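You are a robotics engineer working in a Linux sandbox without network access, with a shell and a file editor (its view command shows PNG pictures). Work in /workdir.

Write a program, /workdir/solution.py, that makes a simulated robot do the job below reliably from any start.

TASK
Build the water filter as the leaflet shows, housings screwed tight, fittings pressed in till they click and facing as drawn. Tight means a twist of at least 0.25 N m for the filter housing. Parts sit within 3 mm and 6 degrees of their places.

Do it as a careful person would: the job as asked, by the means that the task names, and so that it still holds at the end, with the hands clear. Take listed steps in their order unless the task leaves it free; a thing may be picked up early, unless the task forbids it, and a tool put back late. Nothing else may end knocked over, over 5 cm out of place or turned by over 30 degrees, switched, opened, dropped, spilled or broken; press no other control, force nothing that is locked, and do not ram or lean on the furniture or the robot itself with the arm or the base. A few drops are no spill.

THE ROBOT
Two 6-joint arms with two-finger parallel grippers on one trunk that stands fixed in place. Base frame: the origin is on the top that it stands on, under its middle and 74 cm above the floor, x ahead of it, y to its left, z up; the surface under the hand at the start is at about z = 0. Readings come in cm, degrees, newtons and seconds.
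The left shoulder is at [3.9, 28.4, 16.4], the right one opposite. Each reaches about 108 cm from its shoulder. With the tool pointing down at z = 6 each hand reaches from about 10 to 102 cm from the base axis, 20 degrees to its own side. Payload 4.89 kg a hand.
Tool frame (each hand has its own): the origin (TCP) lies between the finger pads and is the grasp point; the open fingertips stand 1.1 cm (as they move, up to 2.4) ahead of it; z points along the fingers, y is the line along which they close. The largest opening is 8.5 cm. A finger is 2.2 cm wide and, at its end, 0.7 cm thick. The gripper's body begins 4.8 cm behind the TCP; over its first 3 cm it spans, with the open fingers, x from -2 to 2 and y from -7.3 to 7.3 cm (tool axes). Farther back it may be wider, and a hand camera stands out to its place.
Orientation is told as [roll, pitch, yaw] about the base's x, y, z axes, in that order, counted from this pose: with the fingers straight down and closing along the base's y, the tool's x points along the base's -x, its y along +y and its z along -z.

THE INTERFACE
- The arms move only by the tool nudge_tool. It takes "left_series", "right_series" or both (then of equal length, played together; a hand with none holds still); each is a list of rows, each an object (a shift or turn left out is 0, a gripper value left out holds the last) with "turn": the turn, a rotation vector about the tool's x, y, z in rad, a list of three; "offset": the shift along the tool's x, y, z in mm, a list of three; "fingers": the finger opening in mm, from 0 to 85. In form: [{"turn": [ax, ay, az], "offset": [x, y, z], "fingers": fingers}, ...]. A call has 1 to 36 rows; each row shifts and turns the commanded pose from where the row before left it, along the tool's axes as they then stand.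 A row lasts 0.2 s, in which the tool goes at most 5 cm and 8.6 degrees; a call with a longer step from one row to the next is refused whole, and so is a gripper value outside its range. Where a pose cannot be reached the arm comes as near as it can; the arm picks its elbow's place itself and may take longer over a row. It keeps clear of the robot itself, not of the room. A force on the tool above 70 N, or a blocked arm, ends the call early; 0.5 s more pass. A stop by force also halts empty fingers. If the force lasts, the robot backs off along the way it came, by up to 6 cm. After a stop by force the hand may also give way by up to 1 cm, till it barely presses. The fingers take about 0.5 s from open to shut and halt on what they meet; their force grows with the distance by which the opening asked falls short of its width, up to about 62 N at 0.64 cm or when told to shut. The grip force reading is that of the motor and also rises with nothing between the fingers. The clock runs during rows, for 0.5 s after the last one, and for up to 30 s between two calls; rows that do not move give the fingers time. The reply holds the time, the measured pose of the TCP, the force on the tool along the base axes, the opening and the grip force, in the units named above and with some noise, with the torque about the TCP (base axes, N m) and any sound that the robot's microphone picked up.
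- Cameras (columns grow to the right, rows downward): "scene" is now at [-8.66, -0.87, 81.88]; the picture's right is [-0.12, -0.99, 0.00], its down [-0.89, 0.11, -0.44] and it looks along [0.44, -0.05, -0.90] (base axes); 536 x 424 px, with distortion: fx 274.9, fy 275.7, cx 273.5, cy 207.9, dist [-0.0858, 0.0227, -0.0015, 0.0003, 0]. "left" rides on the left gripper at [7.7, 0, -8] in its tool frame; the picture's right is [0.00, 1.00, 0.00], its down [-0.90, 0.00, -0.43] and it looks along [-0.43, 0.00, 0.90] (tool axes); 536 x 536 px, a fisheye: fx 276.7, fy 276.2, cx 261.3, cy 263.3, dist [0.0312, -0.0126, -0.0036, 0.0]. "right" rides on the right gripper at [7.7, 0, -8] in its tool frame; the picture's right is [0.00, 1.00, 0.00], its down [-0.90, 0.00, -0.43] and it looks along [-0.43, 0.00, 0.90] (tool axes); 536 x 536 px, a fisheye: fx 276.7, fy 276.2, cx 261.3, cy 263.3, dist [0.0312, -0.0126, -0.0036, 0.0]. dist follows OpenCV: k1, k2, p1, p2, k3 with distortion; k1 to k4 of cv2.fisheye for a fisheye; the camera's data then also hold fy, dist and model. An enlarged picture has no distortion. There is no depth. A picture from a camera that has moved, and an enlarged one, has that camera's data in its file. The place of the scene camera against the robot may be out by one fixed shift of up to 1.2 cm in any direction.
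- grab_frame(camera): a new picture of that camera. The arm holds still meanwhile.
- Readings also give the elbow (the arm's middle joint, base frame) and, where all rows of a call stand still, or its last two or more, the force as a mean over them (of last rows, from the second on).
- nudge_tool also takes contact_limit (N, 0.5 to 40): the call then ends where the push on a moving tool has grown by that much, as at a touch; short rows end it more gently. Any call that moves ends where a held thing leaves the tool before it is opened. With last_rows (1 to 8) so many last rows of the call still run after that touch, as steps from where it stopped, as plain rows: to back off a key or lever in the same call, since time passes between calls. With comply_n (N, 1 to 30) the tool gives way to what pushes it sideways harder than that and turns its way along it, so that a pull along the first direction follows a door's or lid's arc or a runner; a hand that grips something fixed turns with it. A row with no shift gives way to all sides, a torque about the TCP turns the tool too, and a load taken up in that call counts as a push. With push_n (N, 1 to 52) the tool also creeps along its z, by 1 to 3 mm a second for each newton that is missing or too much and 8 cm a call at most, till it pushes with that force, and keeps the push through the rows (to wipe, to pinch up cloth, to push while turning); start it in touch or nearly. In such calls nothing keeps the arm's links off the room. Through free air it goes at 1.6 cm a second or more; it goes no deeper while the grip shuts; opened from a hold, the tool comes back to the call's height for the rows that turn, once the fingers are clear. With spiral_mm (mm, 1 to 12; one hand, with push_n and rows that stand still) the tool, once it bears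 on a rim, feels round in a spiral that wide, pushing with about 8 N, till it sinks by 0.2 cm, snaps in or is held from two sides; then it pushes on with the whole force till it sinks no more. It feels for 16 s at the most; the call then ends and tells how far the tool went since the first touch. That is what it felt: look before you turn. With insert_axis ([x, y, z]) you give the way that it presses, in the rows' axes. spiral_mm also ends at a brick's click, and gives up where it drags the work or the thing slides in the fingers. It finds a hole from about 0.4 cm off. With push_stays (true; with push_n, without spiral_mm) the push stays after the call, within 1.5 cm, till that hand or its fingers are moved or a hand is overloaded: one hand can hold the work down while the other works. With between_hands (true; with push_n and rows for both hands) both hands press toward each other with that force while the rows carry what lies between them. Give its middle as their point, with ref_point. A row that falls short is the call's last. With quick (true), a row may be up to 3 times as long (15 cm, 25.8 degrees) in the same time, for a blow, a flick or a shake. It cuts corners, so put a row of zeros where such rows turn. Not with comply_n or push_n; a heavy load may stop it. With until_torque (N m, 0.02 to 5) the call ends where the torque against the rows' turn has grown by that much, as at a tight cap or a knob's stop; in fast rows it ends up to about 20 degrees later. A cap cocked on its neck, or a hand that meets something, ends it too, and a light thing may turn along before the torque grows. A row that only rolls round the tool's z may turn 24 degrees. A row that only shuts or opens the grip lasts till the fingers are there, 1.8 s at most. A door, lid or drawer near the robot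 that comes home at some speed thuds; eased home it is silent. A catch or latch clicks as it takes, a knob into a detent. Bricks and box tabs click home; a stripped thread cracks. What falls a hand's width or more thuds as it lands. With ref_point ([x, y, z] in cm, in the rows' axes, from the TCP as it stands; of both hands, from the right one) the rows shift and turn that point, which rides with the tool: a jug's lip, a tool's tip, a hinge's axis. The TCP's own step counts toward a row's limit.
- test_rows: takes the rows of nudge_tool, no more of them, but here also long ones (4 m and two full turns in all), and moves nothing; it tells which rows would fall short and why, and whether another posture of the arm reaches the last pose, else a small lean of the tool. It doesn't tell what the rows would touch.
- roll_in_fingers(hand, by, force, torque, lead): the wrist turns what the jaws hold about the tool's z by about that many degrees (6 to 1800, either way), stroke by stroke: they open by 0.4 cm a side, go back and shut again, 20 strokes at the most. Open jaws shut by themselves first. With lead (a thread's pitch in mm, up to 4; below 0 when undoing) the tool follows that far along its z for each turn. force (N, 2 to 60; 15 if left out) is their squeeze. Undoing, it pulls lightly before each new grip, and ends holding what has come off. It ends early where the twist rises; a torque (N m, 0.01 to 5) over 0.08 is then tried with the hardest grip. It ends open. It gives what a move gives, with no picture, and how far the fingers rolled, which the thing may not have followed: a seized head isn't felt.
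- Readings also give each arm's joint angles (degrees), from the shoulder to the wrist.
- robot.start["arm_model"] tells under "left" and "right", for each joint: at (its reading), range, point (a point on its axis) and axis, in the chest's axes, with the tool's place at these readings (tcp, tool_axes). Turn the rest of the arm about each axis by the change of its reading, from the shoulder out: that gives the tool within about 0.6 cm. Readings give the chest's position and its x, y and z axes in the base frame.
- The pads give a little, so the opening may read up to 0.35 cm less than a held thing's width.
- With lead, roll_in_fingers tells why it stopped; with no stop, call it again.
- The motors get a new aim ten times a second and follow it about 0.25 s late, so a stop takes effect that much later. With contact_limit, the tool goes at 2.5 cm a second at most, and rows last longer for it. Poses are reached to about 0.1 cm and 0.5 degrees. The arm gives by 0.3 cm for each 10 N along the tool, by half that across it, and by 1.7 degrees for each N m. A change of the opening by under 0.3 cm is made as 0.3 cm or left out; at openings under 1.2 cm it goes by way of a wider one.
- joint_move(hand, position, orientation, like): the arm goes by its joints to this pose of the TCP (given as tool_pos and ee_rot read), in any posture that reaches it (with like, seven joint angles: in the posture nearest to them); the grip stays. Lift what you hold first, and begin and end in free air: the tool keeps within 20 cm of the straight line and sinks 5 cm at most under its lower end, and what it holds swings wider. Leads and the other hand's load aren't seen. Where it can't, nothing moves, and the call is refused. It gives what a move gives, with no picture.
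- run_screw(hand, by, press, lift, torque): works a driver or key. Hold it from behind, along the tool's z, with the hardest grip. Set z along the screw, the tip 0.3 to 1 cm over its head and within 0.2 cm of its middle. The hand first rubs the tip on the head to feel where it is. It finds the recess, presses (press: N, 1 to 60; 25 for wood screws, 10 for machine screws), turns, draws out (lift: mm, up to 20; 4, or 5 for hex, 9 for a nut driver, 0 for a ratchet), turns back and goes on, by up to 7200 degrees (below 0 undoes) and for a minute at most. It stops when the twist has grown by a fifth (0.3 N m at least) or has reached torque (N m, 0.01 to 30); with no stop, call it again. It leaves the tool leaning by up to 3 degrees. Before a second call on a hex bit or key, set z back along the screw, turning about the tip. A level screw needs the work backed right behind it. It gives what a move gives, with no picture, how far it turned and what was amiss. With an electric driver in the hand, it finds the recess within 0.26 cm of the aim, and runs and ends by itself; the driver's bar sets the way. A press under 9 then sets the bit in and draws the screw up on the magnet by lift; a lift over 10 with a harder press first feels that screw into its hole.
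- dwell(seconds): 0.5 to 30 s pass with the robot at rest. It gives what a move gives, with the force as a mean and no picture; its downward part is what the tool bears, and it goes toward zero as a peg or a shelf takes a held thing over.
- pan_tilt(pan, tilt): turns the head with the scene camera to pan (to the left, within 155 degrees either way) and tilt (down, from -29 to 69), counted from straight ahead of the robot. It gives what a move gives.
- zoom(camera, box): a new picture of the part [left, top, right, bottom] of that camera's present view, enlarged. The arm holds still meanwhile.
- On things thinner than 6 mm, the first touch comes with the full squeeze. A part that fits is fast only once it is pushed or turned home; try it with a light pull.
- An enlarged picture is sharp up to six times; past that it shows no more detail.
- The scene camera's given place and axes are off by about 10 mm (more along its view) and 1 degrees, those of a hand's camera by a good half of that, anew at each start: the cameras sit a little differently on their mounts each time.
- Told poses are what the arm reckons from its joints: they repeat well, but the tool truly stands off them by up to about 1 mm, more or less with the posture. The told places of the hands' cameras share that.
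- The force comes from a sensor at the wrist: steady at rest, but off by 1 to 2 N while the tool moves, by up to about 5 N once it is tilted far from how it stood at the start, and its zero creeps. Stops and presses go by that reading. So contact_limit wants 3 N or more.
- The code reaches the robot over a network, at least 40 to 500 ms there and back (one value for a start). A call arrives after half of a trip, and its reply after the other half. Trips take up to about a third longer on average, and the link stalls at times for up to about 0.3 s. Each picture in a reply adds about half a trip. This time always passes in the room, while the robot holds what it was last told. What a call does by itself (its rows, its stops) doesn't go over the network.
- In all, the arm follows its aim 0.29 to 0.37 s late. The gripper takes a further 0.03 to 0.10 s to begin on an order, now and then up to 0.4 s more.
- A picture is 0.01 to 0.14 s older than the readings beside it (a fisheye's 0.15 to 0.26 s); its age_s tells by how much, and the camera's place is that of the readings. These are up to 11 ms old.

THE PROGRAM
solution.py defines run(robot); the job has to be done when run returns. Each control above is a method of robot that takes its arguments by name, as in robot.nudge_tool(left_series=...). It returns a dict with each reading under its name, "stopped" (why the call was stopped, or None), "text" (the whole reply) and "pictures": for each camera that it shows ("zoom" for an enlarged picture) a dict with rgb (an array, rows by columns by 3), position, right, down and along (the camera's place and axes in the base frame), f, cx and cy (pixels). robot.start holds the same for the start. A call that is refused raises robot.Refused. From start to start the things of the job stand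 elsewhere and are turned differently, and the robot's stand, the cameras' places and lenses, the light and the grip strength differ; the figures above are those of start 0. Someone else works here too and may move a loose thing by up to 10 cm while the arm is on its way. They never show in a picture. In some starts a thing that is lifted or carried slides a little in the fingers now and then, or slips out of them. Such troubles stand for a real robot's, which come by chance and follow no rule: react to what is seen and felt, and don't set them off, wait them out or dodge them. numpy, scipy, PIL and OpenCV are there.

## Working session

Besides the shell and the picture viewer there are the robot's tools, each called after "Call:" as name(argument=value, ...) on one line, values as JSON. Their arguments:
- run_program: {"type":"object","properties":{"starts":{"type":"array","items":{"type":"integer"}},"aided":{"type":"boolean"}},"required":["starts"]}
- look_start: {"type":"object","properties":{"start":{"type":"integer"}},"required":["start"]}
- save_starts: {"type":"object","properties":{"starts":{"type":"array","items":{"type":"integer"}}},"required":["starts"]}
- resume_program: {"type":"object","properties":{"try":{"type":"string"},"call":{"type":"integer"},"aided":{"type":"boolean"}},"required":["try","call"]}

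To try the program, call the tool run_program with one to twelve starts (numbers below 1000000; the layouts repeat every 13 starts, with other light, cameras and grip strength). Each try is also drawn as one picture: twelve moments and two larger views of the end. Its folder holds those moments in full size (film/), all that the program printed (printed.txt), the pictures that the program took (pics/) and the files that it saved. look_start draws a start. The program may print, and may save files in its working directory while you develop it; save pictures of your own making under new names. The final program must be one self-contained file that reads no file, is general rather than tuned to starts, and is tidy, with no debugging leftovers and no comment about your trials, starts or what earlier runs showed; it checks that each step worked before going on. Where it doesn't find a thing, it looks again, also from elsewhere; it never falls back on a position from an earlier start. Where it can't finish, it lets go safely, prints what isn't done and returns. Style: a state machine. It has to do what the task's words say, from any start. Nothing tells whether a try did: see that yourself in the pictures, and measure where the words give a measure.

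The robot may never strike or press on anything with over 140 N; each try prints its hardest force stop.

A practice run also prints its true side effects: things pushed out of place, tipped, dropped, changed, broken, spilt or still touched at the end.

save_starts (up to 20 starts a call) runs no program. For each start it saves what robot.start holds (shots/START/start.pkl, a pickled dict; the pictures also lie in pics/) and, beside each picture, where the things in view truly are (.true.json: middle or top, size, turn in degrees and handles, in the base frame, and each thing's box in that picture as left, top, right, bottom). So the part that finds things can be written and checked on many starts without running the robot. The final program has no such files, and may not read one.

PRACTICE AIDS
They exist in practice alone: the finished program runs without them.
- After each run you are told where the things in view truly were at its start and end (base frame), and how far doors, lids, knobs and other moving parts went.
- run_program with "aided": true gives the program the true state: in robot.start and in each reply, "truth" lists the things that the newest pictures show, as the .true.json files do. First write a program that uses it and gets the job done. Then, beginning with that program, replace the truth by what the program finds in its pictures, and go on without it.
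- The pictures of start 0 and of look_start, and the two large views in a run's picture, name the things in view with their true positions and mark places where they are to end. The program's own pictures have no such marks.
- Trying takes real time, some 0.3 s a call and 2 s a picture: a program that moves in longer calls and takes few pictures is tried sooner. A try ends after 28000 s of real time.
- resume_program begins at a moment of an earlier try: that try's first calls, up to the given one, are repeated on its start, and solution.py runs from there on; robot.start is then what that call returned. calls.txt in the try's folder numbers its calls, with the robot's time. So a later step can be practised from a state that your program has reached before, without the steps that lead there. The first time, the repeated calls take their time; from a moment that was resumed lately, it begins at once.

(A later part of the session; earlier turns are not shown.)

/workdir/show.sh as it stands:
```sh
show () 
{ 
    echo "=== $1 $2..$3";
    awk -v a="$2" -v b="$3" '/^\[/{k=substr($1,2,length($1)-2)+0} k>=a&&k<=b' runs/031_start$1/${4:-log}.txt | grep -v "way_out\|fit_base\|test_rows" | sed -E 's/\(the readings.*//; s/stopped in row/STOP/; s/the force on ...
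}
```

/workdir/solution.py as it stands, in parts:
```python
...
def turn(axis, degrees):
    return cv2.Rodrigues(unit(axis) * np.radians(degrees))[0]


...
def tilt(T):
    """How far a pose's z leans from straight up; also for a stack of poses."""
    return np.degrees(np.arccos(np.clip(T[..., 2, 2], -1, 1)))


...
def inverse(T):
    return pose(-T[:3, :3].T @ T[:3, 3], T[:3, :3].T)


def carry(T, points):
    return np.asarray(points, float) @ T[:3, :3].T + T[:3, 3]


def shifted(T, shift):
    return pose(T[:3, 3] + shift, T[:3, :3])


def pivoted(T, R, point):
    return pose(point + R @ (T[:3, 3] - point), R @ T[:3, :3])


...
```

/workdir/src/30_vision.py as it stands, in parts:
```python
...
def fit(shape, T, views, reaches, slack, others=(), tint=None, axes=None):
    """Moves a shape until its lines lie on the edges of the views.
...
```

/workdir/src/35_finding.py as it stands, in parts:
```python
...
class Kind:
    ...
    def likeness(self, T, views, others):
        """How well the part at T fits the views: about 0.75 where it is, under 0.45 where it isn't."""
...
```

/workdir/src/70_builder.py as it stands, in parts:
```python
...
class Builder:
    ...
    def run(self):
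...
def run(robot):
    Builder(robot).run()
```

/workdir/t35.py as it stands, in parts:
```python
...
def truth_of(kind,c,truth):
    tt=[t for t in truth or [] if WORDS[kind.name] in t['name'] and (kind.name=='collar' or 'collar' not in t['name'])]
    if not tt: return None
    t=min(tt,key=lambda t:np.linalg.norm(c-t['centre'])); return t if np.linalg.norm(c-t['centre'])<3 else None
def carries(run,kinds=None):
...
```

```bash
cd /workdir; cat ed.py; source show.sh; show 72 60 70; show 72 60 63 detail 230 | head -70
```

```text
def sub(p,*pairs):
    import glob
    p=glob.glob('/workdir/src/%s*'%p)[0] if p[:2].isdigit() else p; s=open(p).read()
    for a,b in zip(pairs[::2],pairs[1::2]):
        assert a in s,(p,a); s=s.replace(a,b)
    open(p,'w').write(s)
def between(p,a,b,new):
    import glob
    p=glob.glob('/workdir/src/%s*'%p)[0] if p[:2].isdigit() else p; s=open(p).read()
    i=s.index(a); j=s.index(b,i) if b else len(s); open(p,'w').write(s[:i]+new+s[j:])
=== 72 60..70
[60] locate #288 t413 real864 green cartridge at the green dot
      detect ['green cartridge'] any=(False,)
          green cartridge 0.80 [46.77 29.46  1.  ] t0.0 y1 | true [46.9, 29.5, 5.3] t0 y-104.0 err [-0.13 -0.04 -0.05] 
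[61] pick #294 t420 real873 green cartridge at the green dot
      first_move green cartridge n2 1.03 left w3.30 gcost0.00 lean0 open4.9 -> green cartridge at the green dot lean0 
      fit in pick moved [-0.08  0.01  0.  ] [ 0.  0. -0.] agree 0.88 vis 0.86 0.88 | true [46.9, 29.5, 5.3] t0 y-104.0 err [-0.2  -0.03 -0.05]
      measure_grip 0.53 d[ 0.13 -0.03  0.07] r[0.  0.9 0. ] w3.40 at [46.6  29.46  4.12] t0.7 y1 | true [46.9, 29.5, 6.9] t1 y-104.0 err [-0.25 -0.05  1.47] 
[62] bring #304 t435 real891 green cartridge at the green dot
      first_move green cartridge n2 1.00 left w3.30 gcost0.00 lean0 open3.3 -> green cartridge at the green dot lean1 
      measure_grip 0.57 d[ 0.31 -0.04  0.13] r[0.1 2.2 0. ] w3.40 at [16.79 -0.11 13.12] t1.3 y1 | true [17.2, 0.0, 16.0] t1 y-104.0 err [-0.31 -0.1   1.37] 
[63] align #308 t440 real900 green cartridge at the green dot
  !!! TROUBLE the part met something on its way down
[64] recover #310 t446 real908 green cartridge at the green dot
      measure_grip 0.63 d[ 0.29 -0.03  0.14] r[0.1 2.3 0. ] w3.40 at [17.11 -0.17  9.52] t0.3 y1 | true [17.4, -0.1, 12.4] t2 y-104.0 err [-0.27 -0.09  1.36] 
[65] bring #313 t449 real918 green cartridge at the green dot
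      first_move green cartridge n2 1.30 left w3.30 gcost0.00 lean2 open3.3 -> green cartridge at the green dot lean2 
      measure_grip 0.56 d[ 0.34 -0.03  0.12] r[0.1 2.7 0. ] w3.40 at [17.12 -0.28 13.21] t0.3 y1 | true [17.5, -0.2, 16.1] t2 y-104.0 err [-0.37 -0.05  1.36] 
[66] align #317 t451 real923 green cartridge at the green dot
  !!! TROUBLE the part met something on its way down
[67] recover #318 t456 real930 green cartridge at the green dot
[68] choose #326 t475 real958 green cartridge at the green dot
[69] locate #326 t475 real958 green cartridge at the green dot
      detect ['green cartridge'] any=(False,)
          green cartridge 0.80 [ 38.43 -13.97   0.  ] t0.0 y-0 | true [38.3, -13.9, 4.3] t0 y-104.0 err [ 0.13 -0.07 -0.05] 
[70] pick #334 t485 real970 green cartridge at the green dot
      first_move green cartridge n2 1.03 right w3.30 gcost0.00 lean0 open4.9 -> green cartridge at the green dot lean0 
      fit in pick moved [-0.   -0.07  0.  ] [ 0.1 -0.   0. ] agree 0.87 vis 1.00 0.87 | true [38.3, -13.9, 4.3] t0 y-104.0 err [ 0.13 -0.14 -0.05]
      measure_grip 0.85 d[-0.05 -0.03  0.01] r[-0.8  0.1  0.2] w3.40 at [ 38.38 -14.18   3.27] t0.7 y-0 | true [38.3, -14.1, 7.5] t1 y-104.0 err [ 0.11 -0.12  0.02] 
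=== 72 60..63
[60] locate #288 t413 real864 green cartridge at the green dot
   #290 nudge l n14  f -> [52.43, 29.75, 20.87] [0.1, 11.9, 0.5] w4.00 g0 F[0.2, -0.5, -0.4] M[0.05, 0.0, -0.01]  
   #291 zoom left [143, 87, 366, 310]
   #293 nudge l n7  f -> [44.29, 24.92, 21.16] [15.9, -17.8, 1.0] w4.00 g0 F[1.2, -1.6, -0.2] M[0.25, 0.17, 0.14]  
   #294 zoom left [146, 86, 369, 309]
      detect ['green cartridge'] any=(False,)
          green cartridge 0.80 [46.77 29.46  1.  ] t0.0 y1 | true [46.9, 29.5, 5.3] t0 y-104.0 err [-0.13 -0.04 -0.05] 
[61] pick #294 t420 real873 green cartridge at the green dot
      first_move green cartridge n2 1.03 left w3.30 gcost0.00 lean0 open4.9 -> green cartridge at the green dot lean0 
   #295 nudge l n1  f49.0 -> [44.29, 24.92, 21.15] [15.9, -17.7, 1.0] w4.92 g0 F[1.0, -1.6, -0.1] M[0.25, 0.15, 0.14]  
   #297 nudge l n1  f -> [45.04, 26.29, 18.6] [11.3, -12.8, 1.7] w4.92 g0 F[0.5, -0.3, -0.3] M[0.06, 0.05, 0.07]  
   #298 nudge l n4 {'contact_limit': 12} f -> [46.82, 29.47, 12.65] [0.1, -0.2, 1.4] w4.92 g0 F[0.0, -0.5, 0.3] M[0.07, -0.02, 0.04]  
   #299 zoom left [157, 164, 358, 365]
      fit in pick moved [-0.08  0.01  0.  ] [ 0.  0. -0.] agree 0.88 vis 0.86 0.88 | true [46.9, 29.5, 5.3] t0 y-104.0 err [-0.2  -0.03 -0.05]
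   #300 nudge l n2  f -> [46.73, 29.5, 12.64] [0.2, -0.2, 1.5] w4.92 g0 F[0.4, -0.3, 0.7] M[0.04, 0.04, 0.04]  
   #301 nudge l n7 {'contact_limit': 6} f -> [46.73, 29.49, 9.4] [0.2, -0.2, 1.4] w4.92 g0 F[0.4, -0.4, 0.1] M[0.08, 0.06, 0.03]  
   #302 nudge l n1  f27.5 -> [46.73, 29.49, 9.41] [0.2, -0.2, 1.5] w3.40 g30 F[0.9, -0.1, 0.3] M[0.02, 0.12, 0.04]  
   #303 nudge l n5  f -> [46.7, 29.47, 12.54] [0.2, -0.2, 1.5] w3.40 g30 F[0.2, -0.6, -1.2] M[0.08, 0.03, 0.02]  
   #304 zoom left [148, 181, 368, 401]
      measure_grip 0.53 d[ 0.13 -0.03  0.07] r[0.  0.9 0. ] w3.40 at [46.6  29.46  4.12] t0.7 y1 | true [46.9, 29.5, 6.9] t1 y-104.0 err [-0.25 -0.05  1.47] 
[62] bring #304 t435 real891 green cartridge at the green dot
      first_move green cartridge n2 1.00 left w3.30 gcost0.00 lean0 open3.3 -> green cartridge at the green dot lean1 
   #306 nudge l n14  f -> [16.95, -0.07, 21.6] [0.0, -1.0, 0.9] w3.40 g30 F[0.4, 0.0, -0.9] M[-0.01, 0.03, 0.03]  
   #307 zoom left [147, 181, 367, 401]
      measure_grip 0.57 d[ 0.31 -0.04  0.13] r[0.1 2.2 0. ] w3.40 at [16.79 -0.11 13.12] t1.3 y1 | true [17.2, 0.0, 16.0] t1 y-104.0 err [-0.31 -0.1   1.37] 
   #308 zoom left [119, 79, 392, 352]
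[63] align #308 t440 real900 green cartridge at the green dot
   #309 nudge l n2  f -> [17.13, -0.21, 21.62] [0.3, -2.1, 1.4] w3.40 g30 F[0.0, 0.3, -0.7] M[-0.05, 0.0, 0.04]  
   #310 nudge l n16 {'contact_limit': 6} f -> [17.09, -0.19, 14.81] [0.3, -2.1, 1.4] w3.40 g30 F[0.1, -0.3, 1.1] M[-0.01, 0.01, 0.04] STOP 16 (left hand): contact
  !!! TROUBLE the part met something on its way down
```

```bash
cd /workdir; cat src/30_vision.py
```

```text
# --------------------------------------------------------------------------------------- vision

EDGE_STRENGTH, UNKNOWN, TRIES_PER_PLACE = 0.06, np.uint8(30), 6
PAINTS = {  # from the logarithms of red / green, blue / green and green, against the camera's white
    'red': lambda r, b, g: (r - 0.38) / 0.15,
    'blue': lambda r, b, g: np.minimum(b - r - 0.3, b - 0.05) / 0.2,
    'green': lambda r, b, g: np.minimum(-r - 0.2, -b - 0.12) / 0.12,
    'black': lambda r, b, g: np.minimum((-g - 0.65) / 0.3, (0.3 - np.hypot(r - 0.03, b + 0.03)) / 0.1),
    'white': lambda r, b, g: np.minimum((g + 1.2) / 0.35, (0.33 - np.hypot(r - 0.03, b + 0.05)) / 0.1),
    'bluish': lambda r, b, g: (b - r - 0.02) / 0.15,
    'brass': lambda r, b, g: np.minimum(-b - 0.45, r + 0.05) / 0.15,
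    'clear': lambda r, b, g: np.minimum((g + 1.2) / 0.3, np.minimum(b - r + 0.28, 0.55 - b + r) / 0.18),
    'metal': lambda r, b, g: np.minimum(0.4 - np.abs(r), 0.3 - b) / 0.12,
    'wood': lambda r, b, g: (r - b - 0.2) / 0.15,
    'any': lambda r, b, g: np.ones_like(g),
}


class Camera:
    """What has been learnt about one camera: how it sits off its told place, and its white."""

    def __init__(self, name, lens):
        self.name, self.lens = name, lens
        self.fix = np.eye(4)
        self.white = np.maximum(np.percentile(lens['rgb'].reshape(-1, 3), 85, axis=0), 20.0)

    def box_around(self, told, point, width):
        """The part of the full picture that shows a ball of that width around the point."""
        lens = self.lens
        centre = carry(inverse(told @ self.fix), point)
        a = np.linspace(0, 2 * np.pi, 12, endpoint=False)[:, None]
        rim = centre + width / 2 * (np.cos(a) * across(centre) + np.sin(a) * cross(unit(centre), across(centre)))
        off = np.linalg.norm(rim[:, :2], axis=1)
        theta = np.minimum(np.arctan2(off, rim[:, 2]), 1.0)
        r = theta if lens['model'] == 'fisheye' else np.tan(theta)
        r = r * (1 + lens['dist'][0] * r ** 2 + lens['dist'][1] * r ** 4)
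        pixels = unit(rim[:, :2]) * r[:, None] * (lens['f'], lens['fy']) + (lens['cx'], lens['cy'])
        middle, half = (pixels.min(axis=0) + pixels.max(axis=0)) / 2, max(np.ptp(pixels, axis=0).max() / 2, 45)
        limit = np.array(lens['rgb'].shape[1::-1])
        half = np.minimum(half, limit / 2)
        middle = np.clip(middle, half, limit - half)
        return [int(v) for v in np.r_[middle - half, middle + half]]


def told_pose(picture):
    axes = np.array([picture['right'], picture['down'], picture['along']]).T
    return pose(picture['position'], Rotation.from_matrix(axes).as_matrix())


class View:
    """An enlarged picture, with the pieces of the robot (shape, pose) that may stand in it."""

    def __init__(self, camera, picture, robot_pieces=()):
        self.camera, self.robot_pieces = camera, list(robot_pieces)
        self.told, self.rgb = told_pose(picture), picture['rgb']
        self.f, self.middle = picture['f'], np.array([picture['cx'], picture['cy']])
        self.limit = np.array(self.rgb.shape[1::-1]) - 1
        self.tones = cv2.GaussianBlur(np.log(self.rgb.astype(np.float32) + 16), (0, 0), 0.9)
        self.cache = {}

    @property
    def T(self):
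        return self.told @ self.camera.fix

    @property
    def eye(self):
        return self.T[:3, 3]

    def project(self, points):
        local = carry(inverse(self.T), points)
        return local[..., :2] / np.maximum(local[..., 2:], 0.1) * self.f + self.middle

    def on_plane(self, pixels, height):
        """The points at that height which show at the pixels."""
        flat = (np.asarray(pixels, float) - self.middle) / self.f
        ray = np.concatenate([flat, np.ones(flat.shape[:-1] + (1,))], axis=-1) @ self.T[:3, :3].T
        return self.eye + ray * (height - self.eye[2]) / np.minimum(ray[..., 2:], -1e-3)

    def inside(self, pixels, border=3):
        return ((pixels > border) & (pixels < self.limit - border)).all(axis=-1)

    def hidden(self, points, others=()):
        """Which points lie behind the robot or behind one of the other bodies (shape, pose)."""
        behind = np.zeros(len(points), bool)
        for shape, T in list(others) + self.robot_pieces:
            back = inverse(T)
            behind |= shape.first_hit(carry(back, self.eye), carry(back, points), -0.05) < 0.999
        return behind

    def edge_planes(self, blur):
        """For each of eight directions, how near each pixel is to a clear edge that runs that way."""
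        key = round(2 * blur) / 2
        if key not in self.cache:
            gx, gy = (cv2.Sobel(self.tones, cv2.CV_32F, k, 1 - k) / 4 for k in (1, 0))
            xx, yy, xy = (np.sum(a * b, axis=2) for a, b in ((gx, gx), (gy, gy), (gx, gy)))
            way, strength = 0.5 * np.arctan2(2 * xy, xx - yy), np.sqrt(np.hypot(xx - yy, 2 * xy))
            pixels, step = self.pixels(), np.dstack([np.cos(way), np.sin(way)])
            ridge = (strength >= sample(strength, pixels + step)) & (strength >= sample(strength, pixels - step))
            clear = ridge * strength ** 2 / (strength ** 2 + (1.5 * EDGE_STRENGTH) ** 2)
            planes, skip = [], 1 + int(key / 4)
            for k in range(8):
                plane = (clear * np.exp(-(np.sin(way - k * np.pi / 8) / 0.4) ** 4)).astype(np.float32)
                plane = cv2.dilate(plane, np.ones((skip, skip)))[skip // 2::skip, skip // 2::skip]
                for axis in (0, 1):
                    plane = np.max([np.roll(plane, d, axis) * np.float32(np.exp(-0.5 * (d * skip / key) ** 2))
                                    for d in range(-int(2 * key / skip), int(2 * key / skip) + 1)], axis=0)
                planes.append(self.masked(cv2.resize(plane, clear.shape[::-1])))
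            self.cache[key] = np.array(planes)
        return self.cache[key]

    def paint_plane(self, paint):
        """How well each pixel fits a paint."""
        if paint not in self.cache:
            red, green, blue = np.moveaxis(self.tones - np.log(self.camera.white + 16), 2, 0)
            fits = np.clip(PAINTS[paint](red - green, blue - green, green), 0, 1)
            self.cache[paint] = self.masked(fits.astype(np.float32))
        return self.cache[paint]

    def pixels(self):
        return np.dstack(np.meshgrid(*(np.arange(n + 1, dtype=np.float32) for n in self.limit)))

    def masked(self, plane):
        """The plane in per cent, with a frame round it; the frame and whatever the robot covers tell nothing."""
        if 'robot' not in self.cache:
            coarse = self.pixels()[4::8, 4::8]
            covered = self.hidden(self.on_plane(coarse, 0).reshape(-1, 3)).reshape(coarse.shape[:2])
            self.cache['robot'] = cv2.resize(np.uint8(covered), plane.shape[::-1]) > 0
        return np.pad(np.where(self.cache['robot'], UNKNOWN, np.uint8(100 * plane + 0.5)), 1, constant_values=UNKNOWN)

    def indices(self, places, offsets):
        """Where each offset from each place shows, as indices into a framed plane."""
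        places = carry(inverse(self.T), places).astype(np.float32)[:, None]
        offsets = (offsets @ self.T[:3, :3]).astype(np.float32)
        scale = np.float32(self.f) / np.maximum(places[..., 2] + offsets[:, 2], np.float32(1))
        column, row = (np.clip((places[..., k] + offsets[:, k]) * scale + np.float32(self.middle[k] + 1.5),
                               0, int(self.limit[k]) + 2).astype(np.int32) for k in (0, 1))
        return row * int(self.limit[0] + 3) + column


def sample(image, pixels):
    pixels = np.asarray(pixels, np.float32)
    return cv2.remap(image, pixels[..., 0], pixels[..., 1], cv2.INTER_LINEAR, borderMode=cv2.BORDER_REPLICATE)


class Outline:
    """The lines of a shape that show in a view, as points in the shape's frame.

    side is 1 or -1 where a line parts the shape from what lies behind it (the sign tells on which
    side the shape is), and 0 on inner lines."""

    def __init__(self, view, shape, T, others=()):
        self.view = view
        eye = carry(inverse(T), view.eye)
        points, along = shape.contour(eye)
        normal = cross(along, unit(points - eye))
        keep = (np.linalg.norm(normal, axis=1) > 0.15) & view.inside(view.project(carry(T, points)))
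        keep[keep] = shape.opaque.first_hit(eye, points[keep], 0.025) > 1
        self.expected = max(keep.sum(), 1)
        keep[keep] = ~view.hidden(carry(T, points[keep]), others)
        self.points, self.along = points[keep], along[keep]
        nudge = 0.16 * unit(normal[keep])
        self.side = (np.isfinite(shape.first_hit(eye, self.points - nudge)).astype(int)
                     - np.isfinite(shape.first_hit(eye, self.points + nudge)))

    def match(self, T, reach, tint=None):
        """Looks across each line for the nearest clear edge, about `reach` far.

        With a tint (weights of red, green and blue), an outer line only takes an edge at which the
        tint is higher on the shape's side. Returns the points, the directions in which they have
        to move, how far, and how clear the edge was."""
        view, points = self.view, carry(T, self.points)
        if not len(points):
            return points, points, np.zeros(0), np.zeros(0)
        normal = unit(cross(self.along @ T[:3, :3].T, points - view.eye))
        pixels = view.project(points)
        forward = unit(view.project(points + 0.01 * self.along @ T[:3, :3].T) - pixels)
        stride = (view.project(points + 0.01 * normal) - pixels) / 0.01
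        sideways = forward[:, ::-1] * (1, -1)
        scale = (stride * sideways).sum(axis=1)
        sideways, scale = sideways * np.sign(scale)[:, None], np.abs(scale)
        spread = np.maximum(reach * scale, 1.2)[:, None]
        half = int(min(2.5 * spread.max(), 70)) + 3
        steps = np.arange(-half, half + 1.0)
        line = pixels[:, None] + sideways[:, None] * steps[:, None]
        tones = sum(sample(view.tones, line + shift * forward[:, None]) for shift in (-1.7, 0, 1.7)) / 3
        rise = tones[:, 2:] - tones[:, :-2]
        strength = np.linalg.norm(rise, axis=2)
        peak = (strength[:, 1:-1] >= strength[:, 2:]) & (strength[:, 1:-1] > strength[:, :-2])
        clear = peak * strength[:, 1:-1] ** 2 / (strength[:, 1:-1] ** 2 + EDGE_STRENGTH ** 2)
        if tint is not None:
            agrees = -self.side[:, None] * (rise[:, 1:-1] @ unit(tint)) / (strength[:, 1:-1] + 1e-6)
            clear = clear * np.where(self.side[:, None] == 0, 1, np.clip(0.4 + 2.5 * agrees, 0.1, 1))
        rows = np.arange(len(points))
        best = (clear * np.exp(-0.5 * (steps[2:-2] / spread) ** 2)).argmax(axis=1)
        before, here, after = (strength[rows, best + k] for k in range(3))
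        offset = steps[2:-2][best] + np.clip((after - before) / np.maximum(4 * here - 2 * (before + after), 1e-6), -1, 1)
        weight = clear[rows, best] * np.exp(-0.5 * (offset / (1.5 * spread[:, 0])) ** 2)
        return points, normal, offset / scale, weight


def robust_solve(lever, miss, weight, reach, stiffness, drift):
    """The step that best moves edge points by `miss`, against springs that hold the unknowns at home."""
    step = np.zeros(lever.shape[1])
    for width in (2.0, 1.0, 0.6):
        w = weight / (1 + ((miss - lever @ step) / (width * reach)) ** 2) / max(reach, 0.08) ** 2
        step = np.linalg.solve(lever.T @ (w[:, None] * lever) + np.diag(stiffness),
                               lever.T @ (w * miss) - stiffness * drift)
    return step


def fit(shape, T, views, reaches, slack, others=(), tint=None, axes=None):
    """Moves a shape until its lines lie on the edges of the views.

    slack tells how far it may be off: three shifts and three turns, along the given axes."""
    axes = np.eye(3) if axes is None else axes
    stiffness = 4 / (np.array(slack, float) * np.repeat([1, np.pi / 180], 3) + 1e-6) ** 2
    drift = np.zeros(6)
    for reach in reaches:
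        outlines = [Outline(view, shape, T, others) for view in views]
        for _ in range(2):
            points, normal, miss, weight = map(np.concatenate, zip(*(o.match(T, reach, tint) for o in outlines)))
            centre = carry(T, shape.centre)
            lever = np.c_[normal @ axes, cross(points - centre, normal) @ axes]
            step = robust_solve(lever, miss, weight, reach, stiffness, drift)
            drift += step
            T = twisted(T, np.r_[axes @ step[:3], axes @ step[3:]], centre)
    return T


def agreement(shape, T, views, others=(), tint=None, reach=0.05):
    """The share of a shape's visible lines that lie on edges, and the share that is visible."""
    outlines = [Outline(view, shape, T, others) for view in views]
    weight = np.concatenate([o.match(T, reach, tint)[3] for o in outlines])
    worth = np.concatenate([np.where(o.side == 0, 0.5, 1) for o in outlines])
    return weight @ worth / (worth.sum() + 5), len(weight) / sum(o.expected for o in outlines)


def refit(shape, T, views, slack, others=()):
    """Fits a shape that is known to within a few mm. Returns its agreement and its pose.

    If much of it shows and yet it fits badly, the fit is tried from places round about as well."""
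    found = []
    for shift in [0 * Z, *ring(0 * Z, Z, 0.2)[::2], *ring(0 * Z, Z, 0.45)]:
        seen = fit(shape, shifted(T, shift), views, [0.15, 0.08, 0.05, 0.03], slack, others)
        on_edges, visible = agreement(shape, seen, views, others)
        found.append((on_edges - 0.1 * np.linalg.norm((seen - T)[:3, 3]), seen))
        if on_edges > 0.76 or (visible < 0.2 and len(found) == 1):
            break
    return max(found, key=lambda pair: pair[0])


def painted(shape, T, views, paint, others=(), points=None):
    """The share of a shape's visible bulk, or of the given points on its outside, that has the paint."""
    found = []
    for view in views:
        seen = carry(T, shape.core() if points is None else points[shape.first_hit(carry(inverse(T), view.eye), points, 0.05) > 1])
        seen = seen[view.inside(view.project(seen)) & ~view.hidden(seen, others)]
        found.append(view.paint_plane(paint).ravel()[view.indices(seen, np.zeros((1, 3)))].ravel())
    found = np.concatenate(found)
    return (found.sum() / 100 + 0.8) / (len(found) + 2)


def search(shape, paint, attitudes, places, views, tolerance, count):
    """The poses, among all attitudes at all places, at which the views look most like the shape."""
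    edges, paints = np.zeros((2, len(attitudes), len(places)), np.float32)
    side = 0.4 * np.linalg.norm(views[0].eye - places.mean(axis=0))
    block = np.unique((places[:, :2] - places[:, :2].min(axis=0)) // side, axis=0, return_inverse=True)[1].ravel()
    for view in views:
        planes = view.edge_planes(max(tolerance * view.f / np.linalg.norm(view.eye - places.mean(axis=0)), 1.5))
        for chosen in (np.flatnonzero(block == k) for k in range(block.max() + 1)):
            middle = places[chosen].mean(axis=0)
            for k, A in enumerate(attitudes):
                eye = carry(inverse(A), view.eye - middle)
                points, along = shape.contour(eye)
                some = np.unique(np.linspace(0, len(points) - 1, 110).astype(int))
                some = some[shape.opaque.first_hit(eye, points[some], 0.025) > 1]
                points, along = carry(A, points[some]), along[some] @ A[:3, :3].T
                run = view.project(middle + points + 0.1 * along) - view.project(middle + points)
                way = np.round(np.arctan2(run[:, 0], -run[:, 1]) * 8 / np.pi).astype(np.int32) % 8
                edges[k, chosen] += planes.ravel()[view.indices(places[chosen], points) + way * planes[0].size].mean(axis=1)
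                if paint != 'any':
                    paints[k, chosen] += view.paint_plane(paint).ravel()[
                        view.indices(places[chosen], carry(A, shape.core()))].mean(axis=1)
    scores, found, tried = edges * (30 * len(views) + paints), [], np.zeros(len(places), int)
    probes = np.array([carry(A, shape.centre + np.vstack([np.diag(shape.extent), -np.diag(shape.extent)])) for A in attitudes])
    while len(found) < count and scores.max() > 0:
        k, best = np.unravel_index(scores.argmax(), scores.shape)
        found.append(shifted(attitudes[k], places[best]))
        apart = places - places[best]
        near = np.flatnonzero(np.abs(apart).max(axis=1) <= 4 * tolerance)
        scores[:, near] *= np.abs(probes[:, None] + apart[near, None] - probes[k]).max(axis=(2, 3)) > 4 * tolerance
        tried += np.linalg.norm(apart, axis=1) < 8 * tolerance
        scores[:, tried >= TRIES_PER_PLACE] = 0
    return found


def grid(low, high, step, height=0.0):
    x, y = np.meshgrid(*(np.arange(a, b + 1e-6, step) for a, b in zip(low, high)))
    return np.c_[x.ravel(), y.ravel(), np.full(x.size, height)]


def spot(shape, T, views, span, yaws, tolerance, paint='any', count=3):
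    """Finds a flat-lying shape within `span` of T. Returns its agreement and its pose."""
    attitudes = [pose(R=turn(Z, yaw) @ T[:3, :3]) for yaw in yaws]
    places = grid(T[:2, 3] - span, T[:2, 3] + span, 1.2 * tolerance, T[2, 3])
    slack = (2 * tolerance, 2 * tolerance, 0.01, 0.01, 0.01, 3)
    found = [fit(shape, T, views, tolerance * np.array([1, 0.5, 0.25]), slack)
             for T in search(shape, paint, attitudes, places, views, tolerance, count)]
    return max(((agreement(shape, T, views, reach=tolerance / 4)[0] * painted(shape, T, views, paint), T) for T in found),
               key=lambda pair: pair[0])


def facing(base, view):
    """The base's pose or that pose turned end for end, whichever has the black dot where it shows."""
    dots = carry(base, [(dx, side * 3.7 + dy, SLAB_TOP) for side in (-1, 1) for dx in (-0.2, 0.2) for dy in (-0.2, 0.2)])
    front, back = sample(view.tones, view.project(dots)[None]).reshape(2, -1).mean(axis=1)
    return base if front < back else base @ flat_pose(0, 0, 180)


def adjust(camera, base, sights, reaches, anchors=None):
    """Moves the camera on its mount, and the base on the table, until the sights agree with the pictures.

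    A sight is (view, shape, pose), with no pose for the base. With anchors (for each sight, where the
    shape stands before the camera), these take the place of the pictures."""
    stiffness, drift = 4 / np.r_[4, 4, 0.2, [1.0] * 3, [0.02] * 3] ** 2, np.zeros(9)
    for reach in np.repeat(reaches, 2):
        levers, misses, weights = [], [], []
        for k, (view, shape, known) in enumerate(sights):
            T = base if known is None else known
            outline = Outline(view, shape, T)
            points, normal, miss, weight = outline.match(T, reach)
            if anchors:
                miss, weight = ((carry(view.T @ anchors[k], outline.points) - points) * normal).sum(axis=1), weight * 0 + 1
            on_base = np.c_[normal[:, :2], cross(points - base[:3, 3], normal)[:, 2]] * (known is None)
            levers.append(np.c_[on_base, -normal @ view.T[:3, :3], -cross(points - view.eye, normal) @ view.T[:3, :3]])
            misses.append(miss)
            weights.append(weight)
        step = robust_solve(np.vstack(levers), np.concatenate(misses), np.concatenate(weights), reach, stiffness, drift)
        drift += step
        base = twisted(base, np.r_[step[:2], 0, 0, 0, step[2]], base[:3, 3])
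        camera.fix = camera.fix @ twisted(np.eye(4), step[3:], np.zeros(3))
    return base


def calibrate(camera, base, views, pad_view, pads, tool):
    """Finds how a hand's camera sits on its mount, from views of the base and of the finger pads.

    Returns the base's pose, and how well the worse of the two then agrees with the pictures."""
    camera.fix = np.eye(4)
    base = facing(spot(BASE, base, views[:1], 4, range(-8, 9, 2), 0.3)[1], views[0])
    seen = [spot(BASE, base, [view], 3, range(-4, 5, 2), 0.3)[1] for view in views]
    anchors = [inverse(view.T) @ fit(BASE, T, [view], [0.15, 0.1], (1, 1, 1, 1, 1, 2)) for view, T in zip(views, seen)]
    sights = [(view, BASE, None) for view in views]
    base = adjust(camera, adjust(camera, seen[0], sights, [1, 0.3], anchors), sights, [0.15, 0.08])
    places = carry(tool, grid((-1, -1), (1, 1), 0.04))
    seen = [fit(pads, T, [pad_view], [0.05, 0.03], (0.2, 0.2, 0.5, 0.1, 0.1, 0.5), axes=tool[:3, :3])
            for T in search(pads, 'any', [pose(R=tool[:3, :3])], places, [pad_view], 0.04, 6)]
    seen = [base] * len(views) + [max(seen, key=lambda T: agreement(pads, T, [pad_view], reach=0.02)[0])]
    sights.append((pad_view, pads, tool))
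    base = adjust(camera, base, sights, [0.2], [inverse(view.T) @ T for (view, _, _), T in zip(sights, seen)])
    base = adjust(camera, base, sights, [0.08, 0.05, 0.04])
    top = carry(base, [(x, y, SLAB_TOP) for x in (-11.7, -4.25, 4.25, 11.7) for y in (-3.5, 0, 3.5)])
    camera.white = np.percentile(np.vstack([sample(view.rgb, view.project(top)[None])[0] for view in views]), 60, axis=0)
    return base, min(agreement(BASE, base, views)[0], agreement(pads, tool, [pad_view], reach=0.02)[0])
```

```bash
cd /workdir; cat t39.py; cat dbg.py | head -60
```

```text
from t35 import *
runs=sorted(glob.glob('runs/030_start*')+glob.glob('runs/028_start*')); rows=[]; rng=np.random.default_rng(0)
for run in runs:
  for c in carries(run):
    kind=c['kind']; skew=np.degrees(.05/kind.shape.size); ref=c['views'][0][1]
    if kind.name=='spout': continue
    def reading(grip,v,reaches=[0.15,0.08,0.05,0.03]):
        T=fit(kind.shape,v.tool@grip,[v],reaches,(0.2,0.08,0.2,skew,5,skew),tint=kind.tint,axes=v.tool[:3,:3]); return kind.likeness(T,[v],()),inverse(v.tool)@T
    for k,v in c['views'][1:3]:
        t=truth_of(kind,carry(v.tool@c['g0'],kind.shape.centre),v.truth)
        if not t: continue
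        s,g=reading(c['g0'],v); err=lambda g:np.linalg.norm(carry(v.tool@g,kind.shape.centre)-t['centre'])
        s2,g2=max((reading(shifted(pivoted(c['g0'],turn(Y,a),1.5*Z),(x,0,z)),v) for a,x,z in itertools.product((-12,0,12),(-.5,0,.5),(-.3,.2,.8))),key=lambda p:p[0])
        if s2>s+.04 and np.linalg.norm(carry(g2,kind.shape.centre)-carry(g,kind.shape.centre))>.15:
            r1,r2=(kind.likeness(ref.tool@x,[ref],()) for x in (g,g2)); r0=reading(c['g0'],ref); 
            print('%s %s %-7s %3d firm %.2f slid %.2f | ref0 %.2f ref(firm) %.2f ref(slid) %.2f | now(ref0) %.2f | err g0 %.2f firm %.2f slid %.2f %s'%(run[5:8],run[14:],kind.name[:7],k,s,s2,r0[0],r1,r2,kind.likeness(v.tool@r0[1],[v],()),err(c['g0']),err(g),err(g2),'GOOD' if err(g2)<err(g)-.08 else 'BAD' if err(g2)>err(g)+.08 else ''),flush=True)
# offline: rebuild views and world of a state of a run
from ov import *
import types
def load(run):
    if not os.path.isdir(run): run=sorted(glob.glob('runs/*%s'%run))[-1]
    st=pickle.load(open(run+'/start.pkl','rb')); S=pickle.load(open(run+'/states.pkl','rb')); return run,st,S
def state(run,k,when='after'):
    run,st,S=load(run); b=Builder(types.SimpleNamespace(start=st,Refused=KeyError)); w=b.world; snap=S[k][when]; seats=b.todo; b.todo=seats[len(seats)-snap['todo']:]
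    w.base,w.leaflet,w.boards=snap['base'],snap['leaflet'],snap['boards']
    if w.boards: w.set_room()
    for name,T,score,seat,turned in snap['things']:
        t=Thing(KINDS[name],T,score); t.seat=None if seat is None else seats[seat]; t.turned=turned; w.things.append(t)
    b.thing=None if snap['thing'] is None else w.things[snap['thing']]
    H={h.side:h for h in b.hands}; b.hand=H[snap['hand']]; V=[]
    for h in b.hands: h.camera.fix,h.camera.white=S[k]['after']['cams'][h.side]
    for p in S[k]['pics']:
        b.link.readings=p['readings']; f=run+'/my/%04d.jpg'%p['n']
        cam=H[p['cam']].camera if p['cam'] in H else Camera('scene',st['pictures']['scene'])
        v=View(cam,dict(p['pic'],rgb=cv2.imread(f)[...,::-1].copy()),b.hands[0].pieces()+b.hands[1].pieces()); v.n=p['n']; v.truth=p['readings'].get('truth')
        if p['cam'] in H: v.tool=H[p['cam']].T; v.w=H[p['cam']].width
        V.append(v)
    for h in b.hands: h.aim=h.T
    return b,V
if __name__=='__main__':
    ims=[]
    for a in sys.argv[2:]:
        b,V=state(sys.argv[1],int(a))
        for v in V:
            im=draw(v,[] if os.environ.get('RAW') else [t.body+((0,0,255) if t is b.thing else (0,255,255),) for t in b.world.things]+[(BASE,b.world.base,(0,255,0))],float(os.environ.get('S',.9)))
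            cv2.putText(im,'[%s] #%d'%(a,v.n),(3,16),0,.5,(255,255,0),1); ims.append(im)
    sheet(ims,min(len(ims),int(os.environ.get('C',3))),'v/a.png')
```

```bash
cd /workdir; cat t35.py; cat > t46.py <<'E'
from t35 import *
import multiprocessing as mp
runs=sorted(glob.glob('runs/031_start*')+glob.glob('runs/030_start*'))
def job(run):
  out=[]
  for c in carries(run):
    kind=c['kind']; skew=np.degrees(.05/kind.shape.size)
    if kind.name=='spout': continue
    def reading(grip,v,reaches=[0.15,0.08,0.05,0.03]):
        T=fit(kind.shape,v.tool@grip,[v],reaches,(0.2,0.08,0.2,skew,5,skew),tint=kind.tint,axes=v.tool[:3,:3]); return kind.likeness(T,[v],()),inverse(v.tool)@T
    for k,v in c['views'][1:3]:
        t=truth_of(kind,carry(v.tool@c['g0'],kind.shape.centre),v.truth)
        if not t: continue
        s,g=reading(c['g0'],v); err=lambda g:np.linalg.norm(carry(v.tool@g,kind.shape.centre)-t['centre'])
        if s>.72 and err(g)<.4: continue
        R={(a,x,z):reading(shifted(pivoted(c['g0'],turn(Y,a),1.5*Z),(x,0,z)),v) for a,x,z in itertools.product((-12,0,12),(-.5,0,.5),(-.3,.2,.8,1.3,1.8))}
        s2,g2=max((r for key,r in R.items() if key[2]<1),key=lambda p:p[0]); s3,g3=max(R.values(),key=lambda p:p[0])
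        e0=(inverse(v.tool)@np.r_[t['centre'],1])[:3]-carry(c['g0'],kind.shape.centre)
        if err(c['g0'])>.45 or max(s2,s3)>s+.12: out.append('%s %s %-7s %3d firm %.2f slid %.2f wide %.2f | true slide %s lean %.0f err firm %.2f slid %.2f wide %.2f'%(run[5:8],run[14:],kind.name[:7],k,s,s2,s3,e0.round(1),180-tilt(v.tool),err(g),err(g2),err(g3)))
  return out
with mp.Pool(8) as p:
    for o in p.imap(job,runs): print('\n'.join(o),flush=True) if o else 0
E
nproc; time python3 t46.py
```

```text
# collect in-hand picture sequences with the planned grip -> cache/hand.pkl
from dbg import *
import re
WORDS = {'gasket': 'gasket', 'white cartridge': 'white filter', 'black cartridge': 'black', 'green cartridge': 'green', 'plug': 'plug', 'housing': 'housing', 'gauge': 'gauge', 'elbow': 'elbow', 'knob': 'knob', 'collar': 'collar', 'spout': 'spout'}
def truth_of(kind,c,truth):
    tt=[t for t in truth or [] if WORDS[kind.name] in t['name'] and (kind.name=='collar' or 'collar' not in t['name'])]
    if not tt: return None
    t=min(tt,key=lambda t:np.linalg.norm(c-t['centre'])); return t if np.linalg.norm(c-t['centre'])<3 else None
def carries(run,kinds=None):
    run,st,S=load(run); text=open(run+'/log.txt').read(); parts=re.split(r'^\[\d+\] ',text,flags=re.M)[1:]
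    cur=None
    for k,s in enumerate(S):
        if s['name']=='pick':
            if cur: yield cur
            cur=None; m=re.search(r'measure_grip \S+ d\[(.*?)\] r\[(.*?)\]',parts[k])
            if not m or s['after']['thing'] is None: continue
            name=s['after']['things'][s['after']['thing']][0]
            if kinds and not any(x in name for x in kinds): continue
            b,V=state(run,k); d,r=(np.array(x.split(),float) for x in m.groups()); g=inverse(V[-1].tool)@b.thing.T
            g0=pose(g[:3,3]-d,Rotation.from_rotvec(-r,True).as_matrix()@g[:3,:3])
            cur=dict(run=run,kind=b.thing.kind,g0=g0,views=[(k,V[-1])],pre=V[0])
        elif cur and s['name'] in('bring','align') and s['pics']:
            b,V=state(run,k); cur['views']+=[(k,v) for v in (V[:1] if s['name']=='bring' else V)]
        elif cur and s['name'] not in ('bring','align'): yield cur; cur=None
2
030 58 green c  58 firm 0.56 slid 0.67 wide 0.67 | true slide [-0.1  0.   0.6] lean 1 err firm 0.52 slid 0.67 wide 0.67
030 58 housing 105 firm 0.69 slid 0.73 wide 0.73 | true slide [-0.  -0.   0.5] lean 1 err firm 0.29 slid 0.17 wide 0.17
030 58 housing 106 firm 0.67 slid 0.69 wide 0.69 | true slide [-0.   0.   0.5] lean 1 err firm 0.34 slid 0.21 wide 0.21
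030 58 elbow   161 firm 0.30 slid 0.71 wide 0.71 | true slide [-0.3 -0.1 -0.2] lean 1 err firm 0.36 slid 0.07 wide 0.07
030 58 collar  202 firm 0.46 slid 0.85 wide 0.85 | true slide [-0.2 -0.  -0.2] lean 1 err firm 0.40 slid 0.14 wide 0.14
030 58 collar  203 firm 0.49 slid 0.67 wide 0.67 | true slide [-0.2 -0.  -0.2] lean 1 err firm 0.43 slid 0.11 wide 0.11
030 61 elbow   147 firm 0.44 slid 0.57 wide 0.57 | true slide [-0.1  0.1  0. ] lean 1 err firm 0.20 slid 0.63 wide 0.63
030 61 elbow   173 firm 0.48 slid 0.67 wide 0.67 | true slide [ 0.1 -0.   0.1] lean 1 err firm 0.05 slid 0.19 wide 0.19
030 62 black c  57 firm 0.69 slid 0.81 wide 0.81 | true slide [0.  0.1 0.2] lean 52 err firm 0.15 slid 0.66 wide 0.66
030 62 collar  190 firm 0.49 slid 0.74 wide 0.74 | true slide [-0.  0.  0.] lean 1 err firm 0.12 slid 0.47 wide 0.47
031 63 gauge   146 firm 0.52 slid 0.65 wide 0.65 | true slide [-0.1  0.   0. ] lean 1 err firm 0.10 slid 0.64 wide 0.64
031 63 elbow   156 firm 0.41 slid 0.54 wide 0.54 | true slide [-0.2 -0.1 -0.1] lean 15 err firm 0.12 slid 0.15 wide 0.15
031 63 elbow   157 firm 0.43 slid 0.57 wide 0.57 | true slide [-0.2 -0.1 -0.1] lean 15 err firm 0.16 slid 0.12 wide 0.12
031 65 housing 105 firm 0.54 slid 0.70 wide 0.70 | true slide [ 0.2 -0.   0.7] lean 0 err firm 0.67 slid 0.12 wide 0.12
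031 65 housing 106 firm 0.56 slid 0.68 wide 0.68 | true slide [ 0.2 -0.   0.6] lean 1 err firm 0.60 slid 0.26 wide 0.26
031 65 housing 128 firm 0.41 slid 0.56 wide 0.56 | true slide [-0.4 -0.   0.2] lean 45 err firm 0.42 slid 0.50 wide 0.50
031 65 elbow   156 firm 0.27 slid 0.75 wide 0.75 | true slide [0.1 0.  0.8] lean 4 err firm 0.76 slid 0.33 wide 0.33
031 66 plug     80 firm 0.66 slid 0.71 wide 0.71 | true slide [0.1 0.  0.5] lean 0 err firm 0.32 slid 0.18 wide 0.18
031 67 green c  63 firm 0.69 slid 0.83 wide 0.83 | true slide [ 0. -0. -0.] lean 45 err firm 0.14 slid 0.50 wide 0.50
031 68 green c  78 firm 0.63 slid 0.82 wide 0.82 | true slide [ 0.2 -0.   0.2] lean 45 err firm 0.19 slid 0.24 wide 0.24
031 68 green c  79 firm 0.63 slid 0.78 wide 0.78 | true slide [ 0.1 -0.   0.2] lean 42 err firm 0.21 slid 0.29 wide 0.29
031 68 collar  225 firm 0.36 slid 0.58 wide 0.58 | true slide [-0.1 -0.1 -0.4] lean 0 err firm 0.41 slid 0.08 wide 0.08
031 71 elbow   207 firm 0.54 slid 0.71 wide 0.71 | true slide [ 0.1 -0.   0.4] lean 61 err firm 0.35 slid 0.16 wide 0.16
031 72 green c  62 firm 0.55 slid 0.70 wide 0.85 | true slide [-0.2  0.1  1.5] lean 1 err firm 1.51 slid 0.72 wide 0.27
031 72 elbow   188 firm 0.63 slid 0.78 wide 0.78 | true slide [ 0.2 -0.   0.1] lean 2 err firm 0.11 slid 0.40 wide 0.40
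real	1m25.109s
user	2m43.983s
sys	0m1.492s
```

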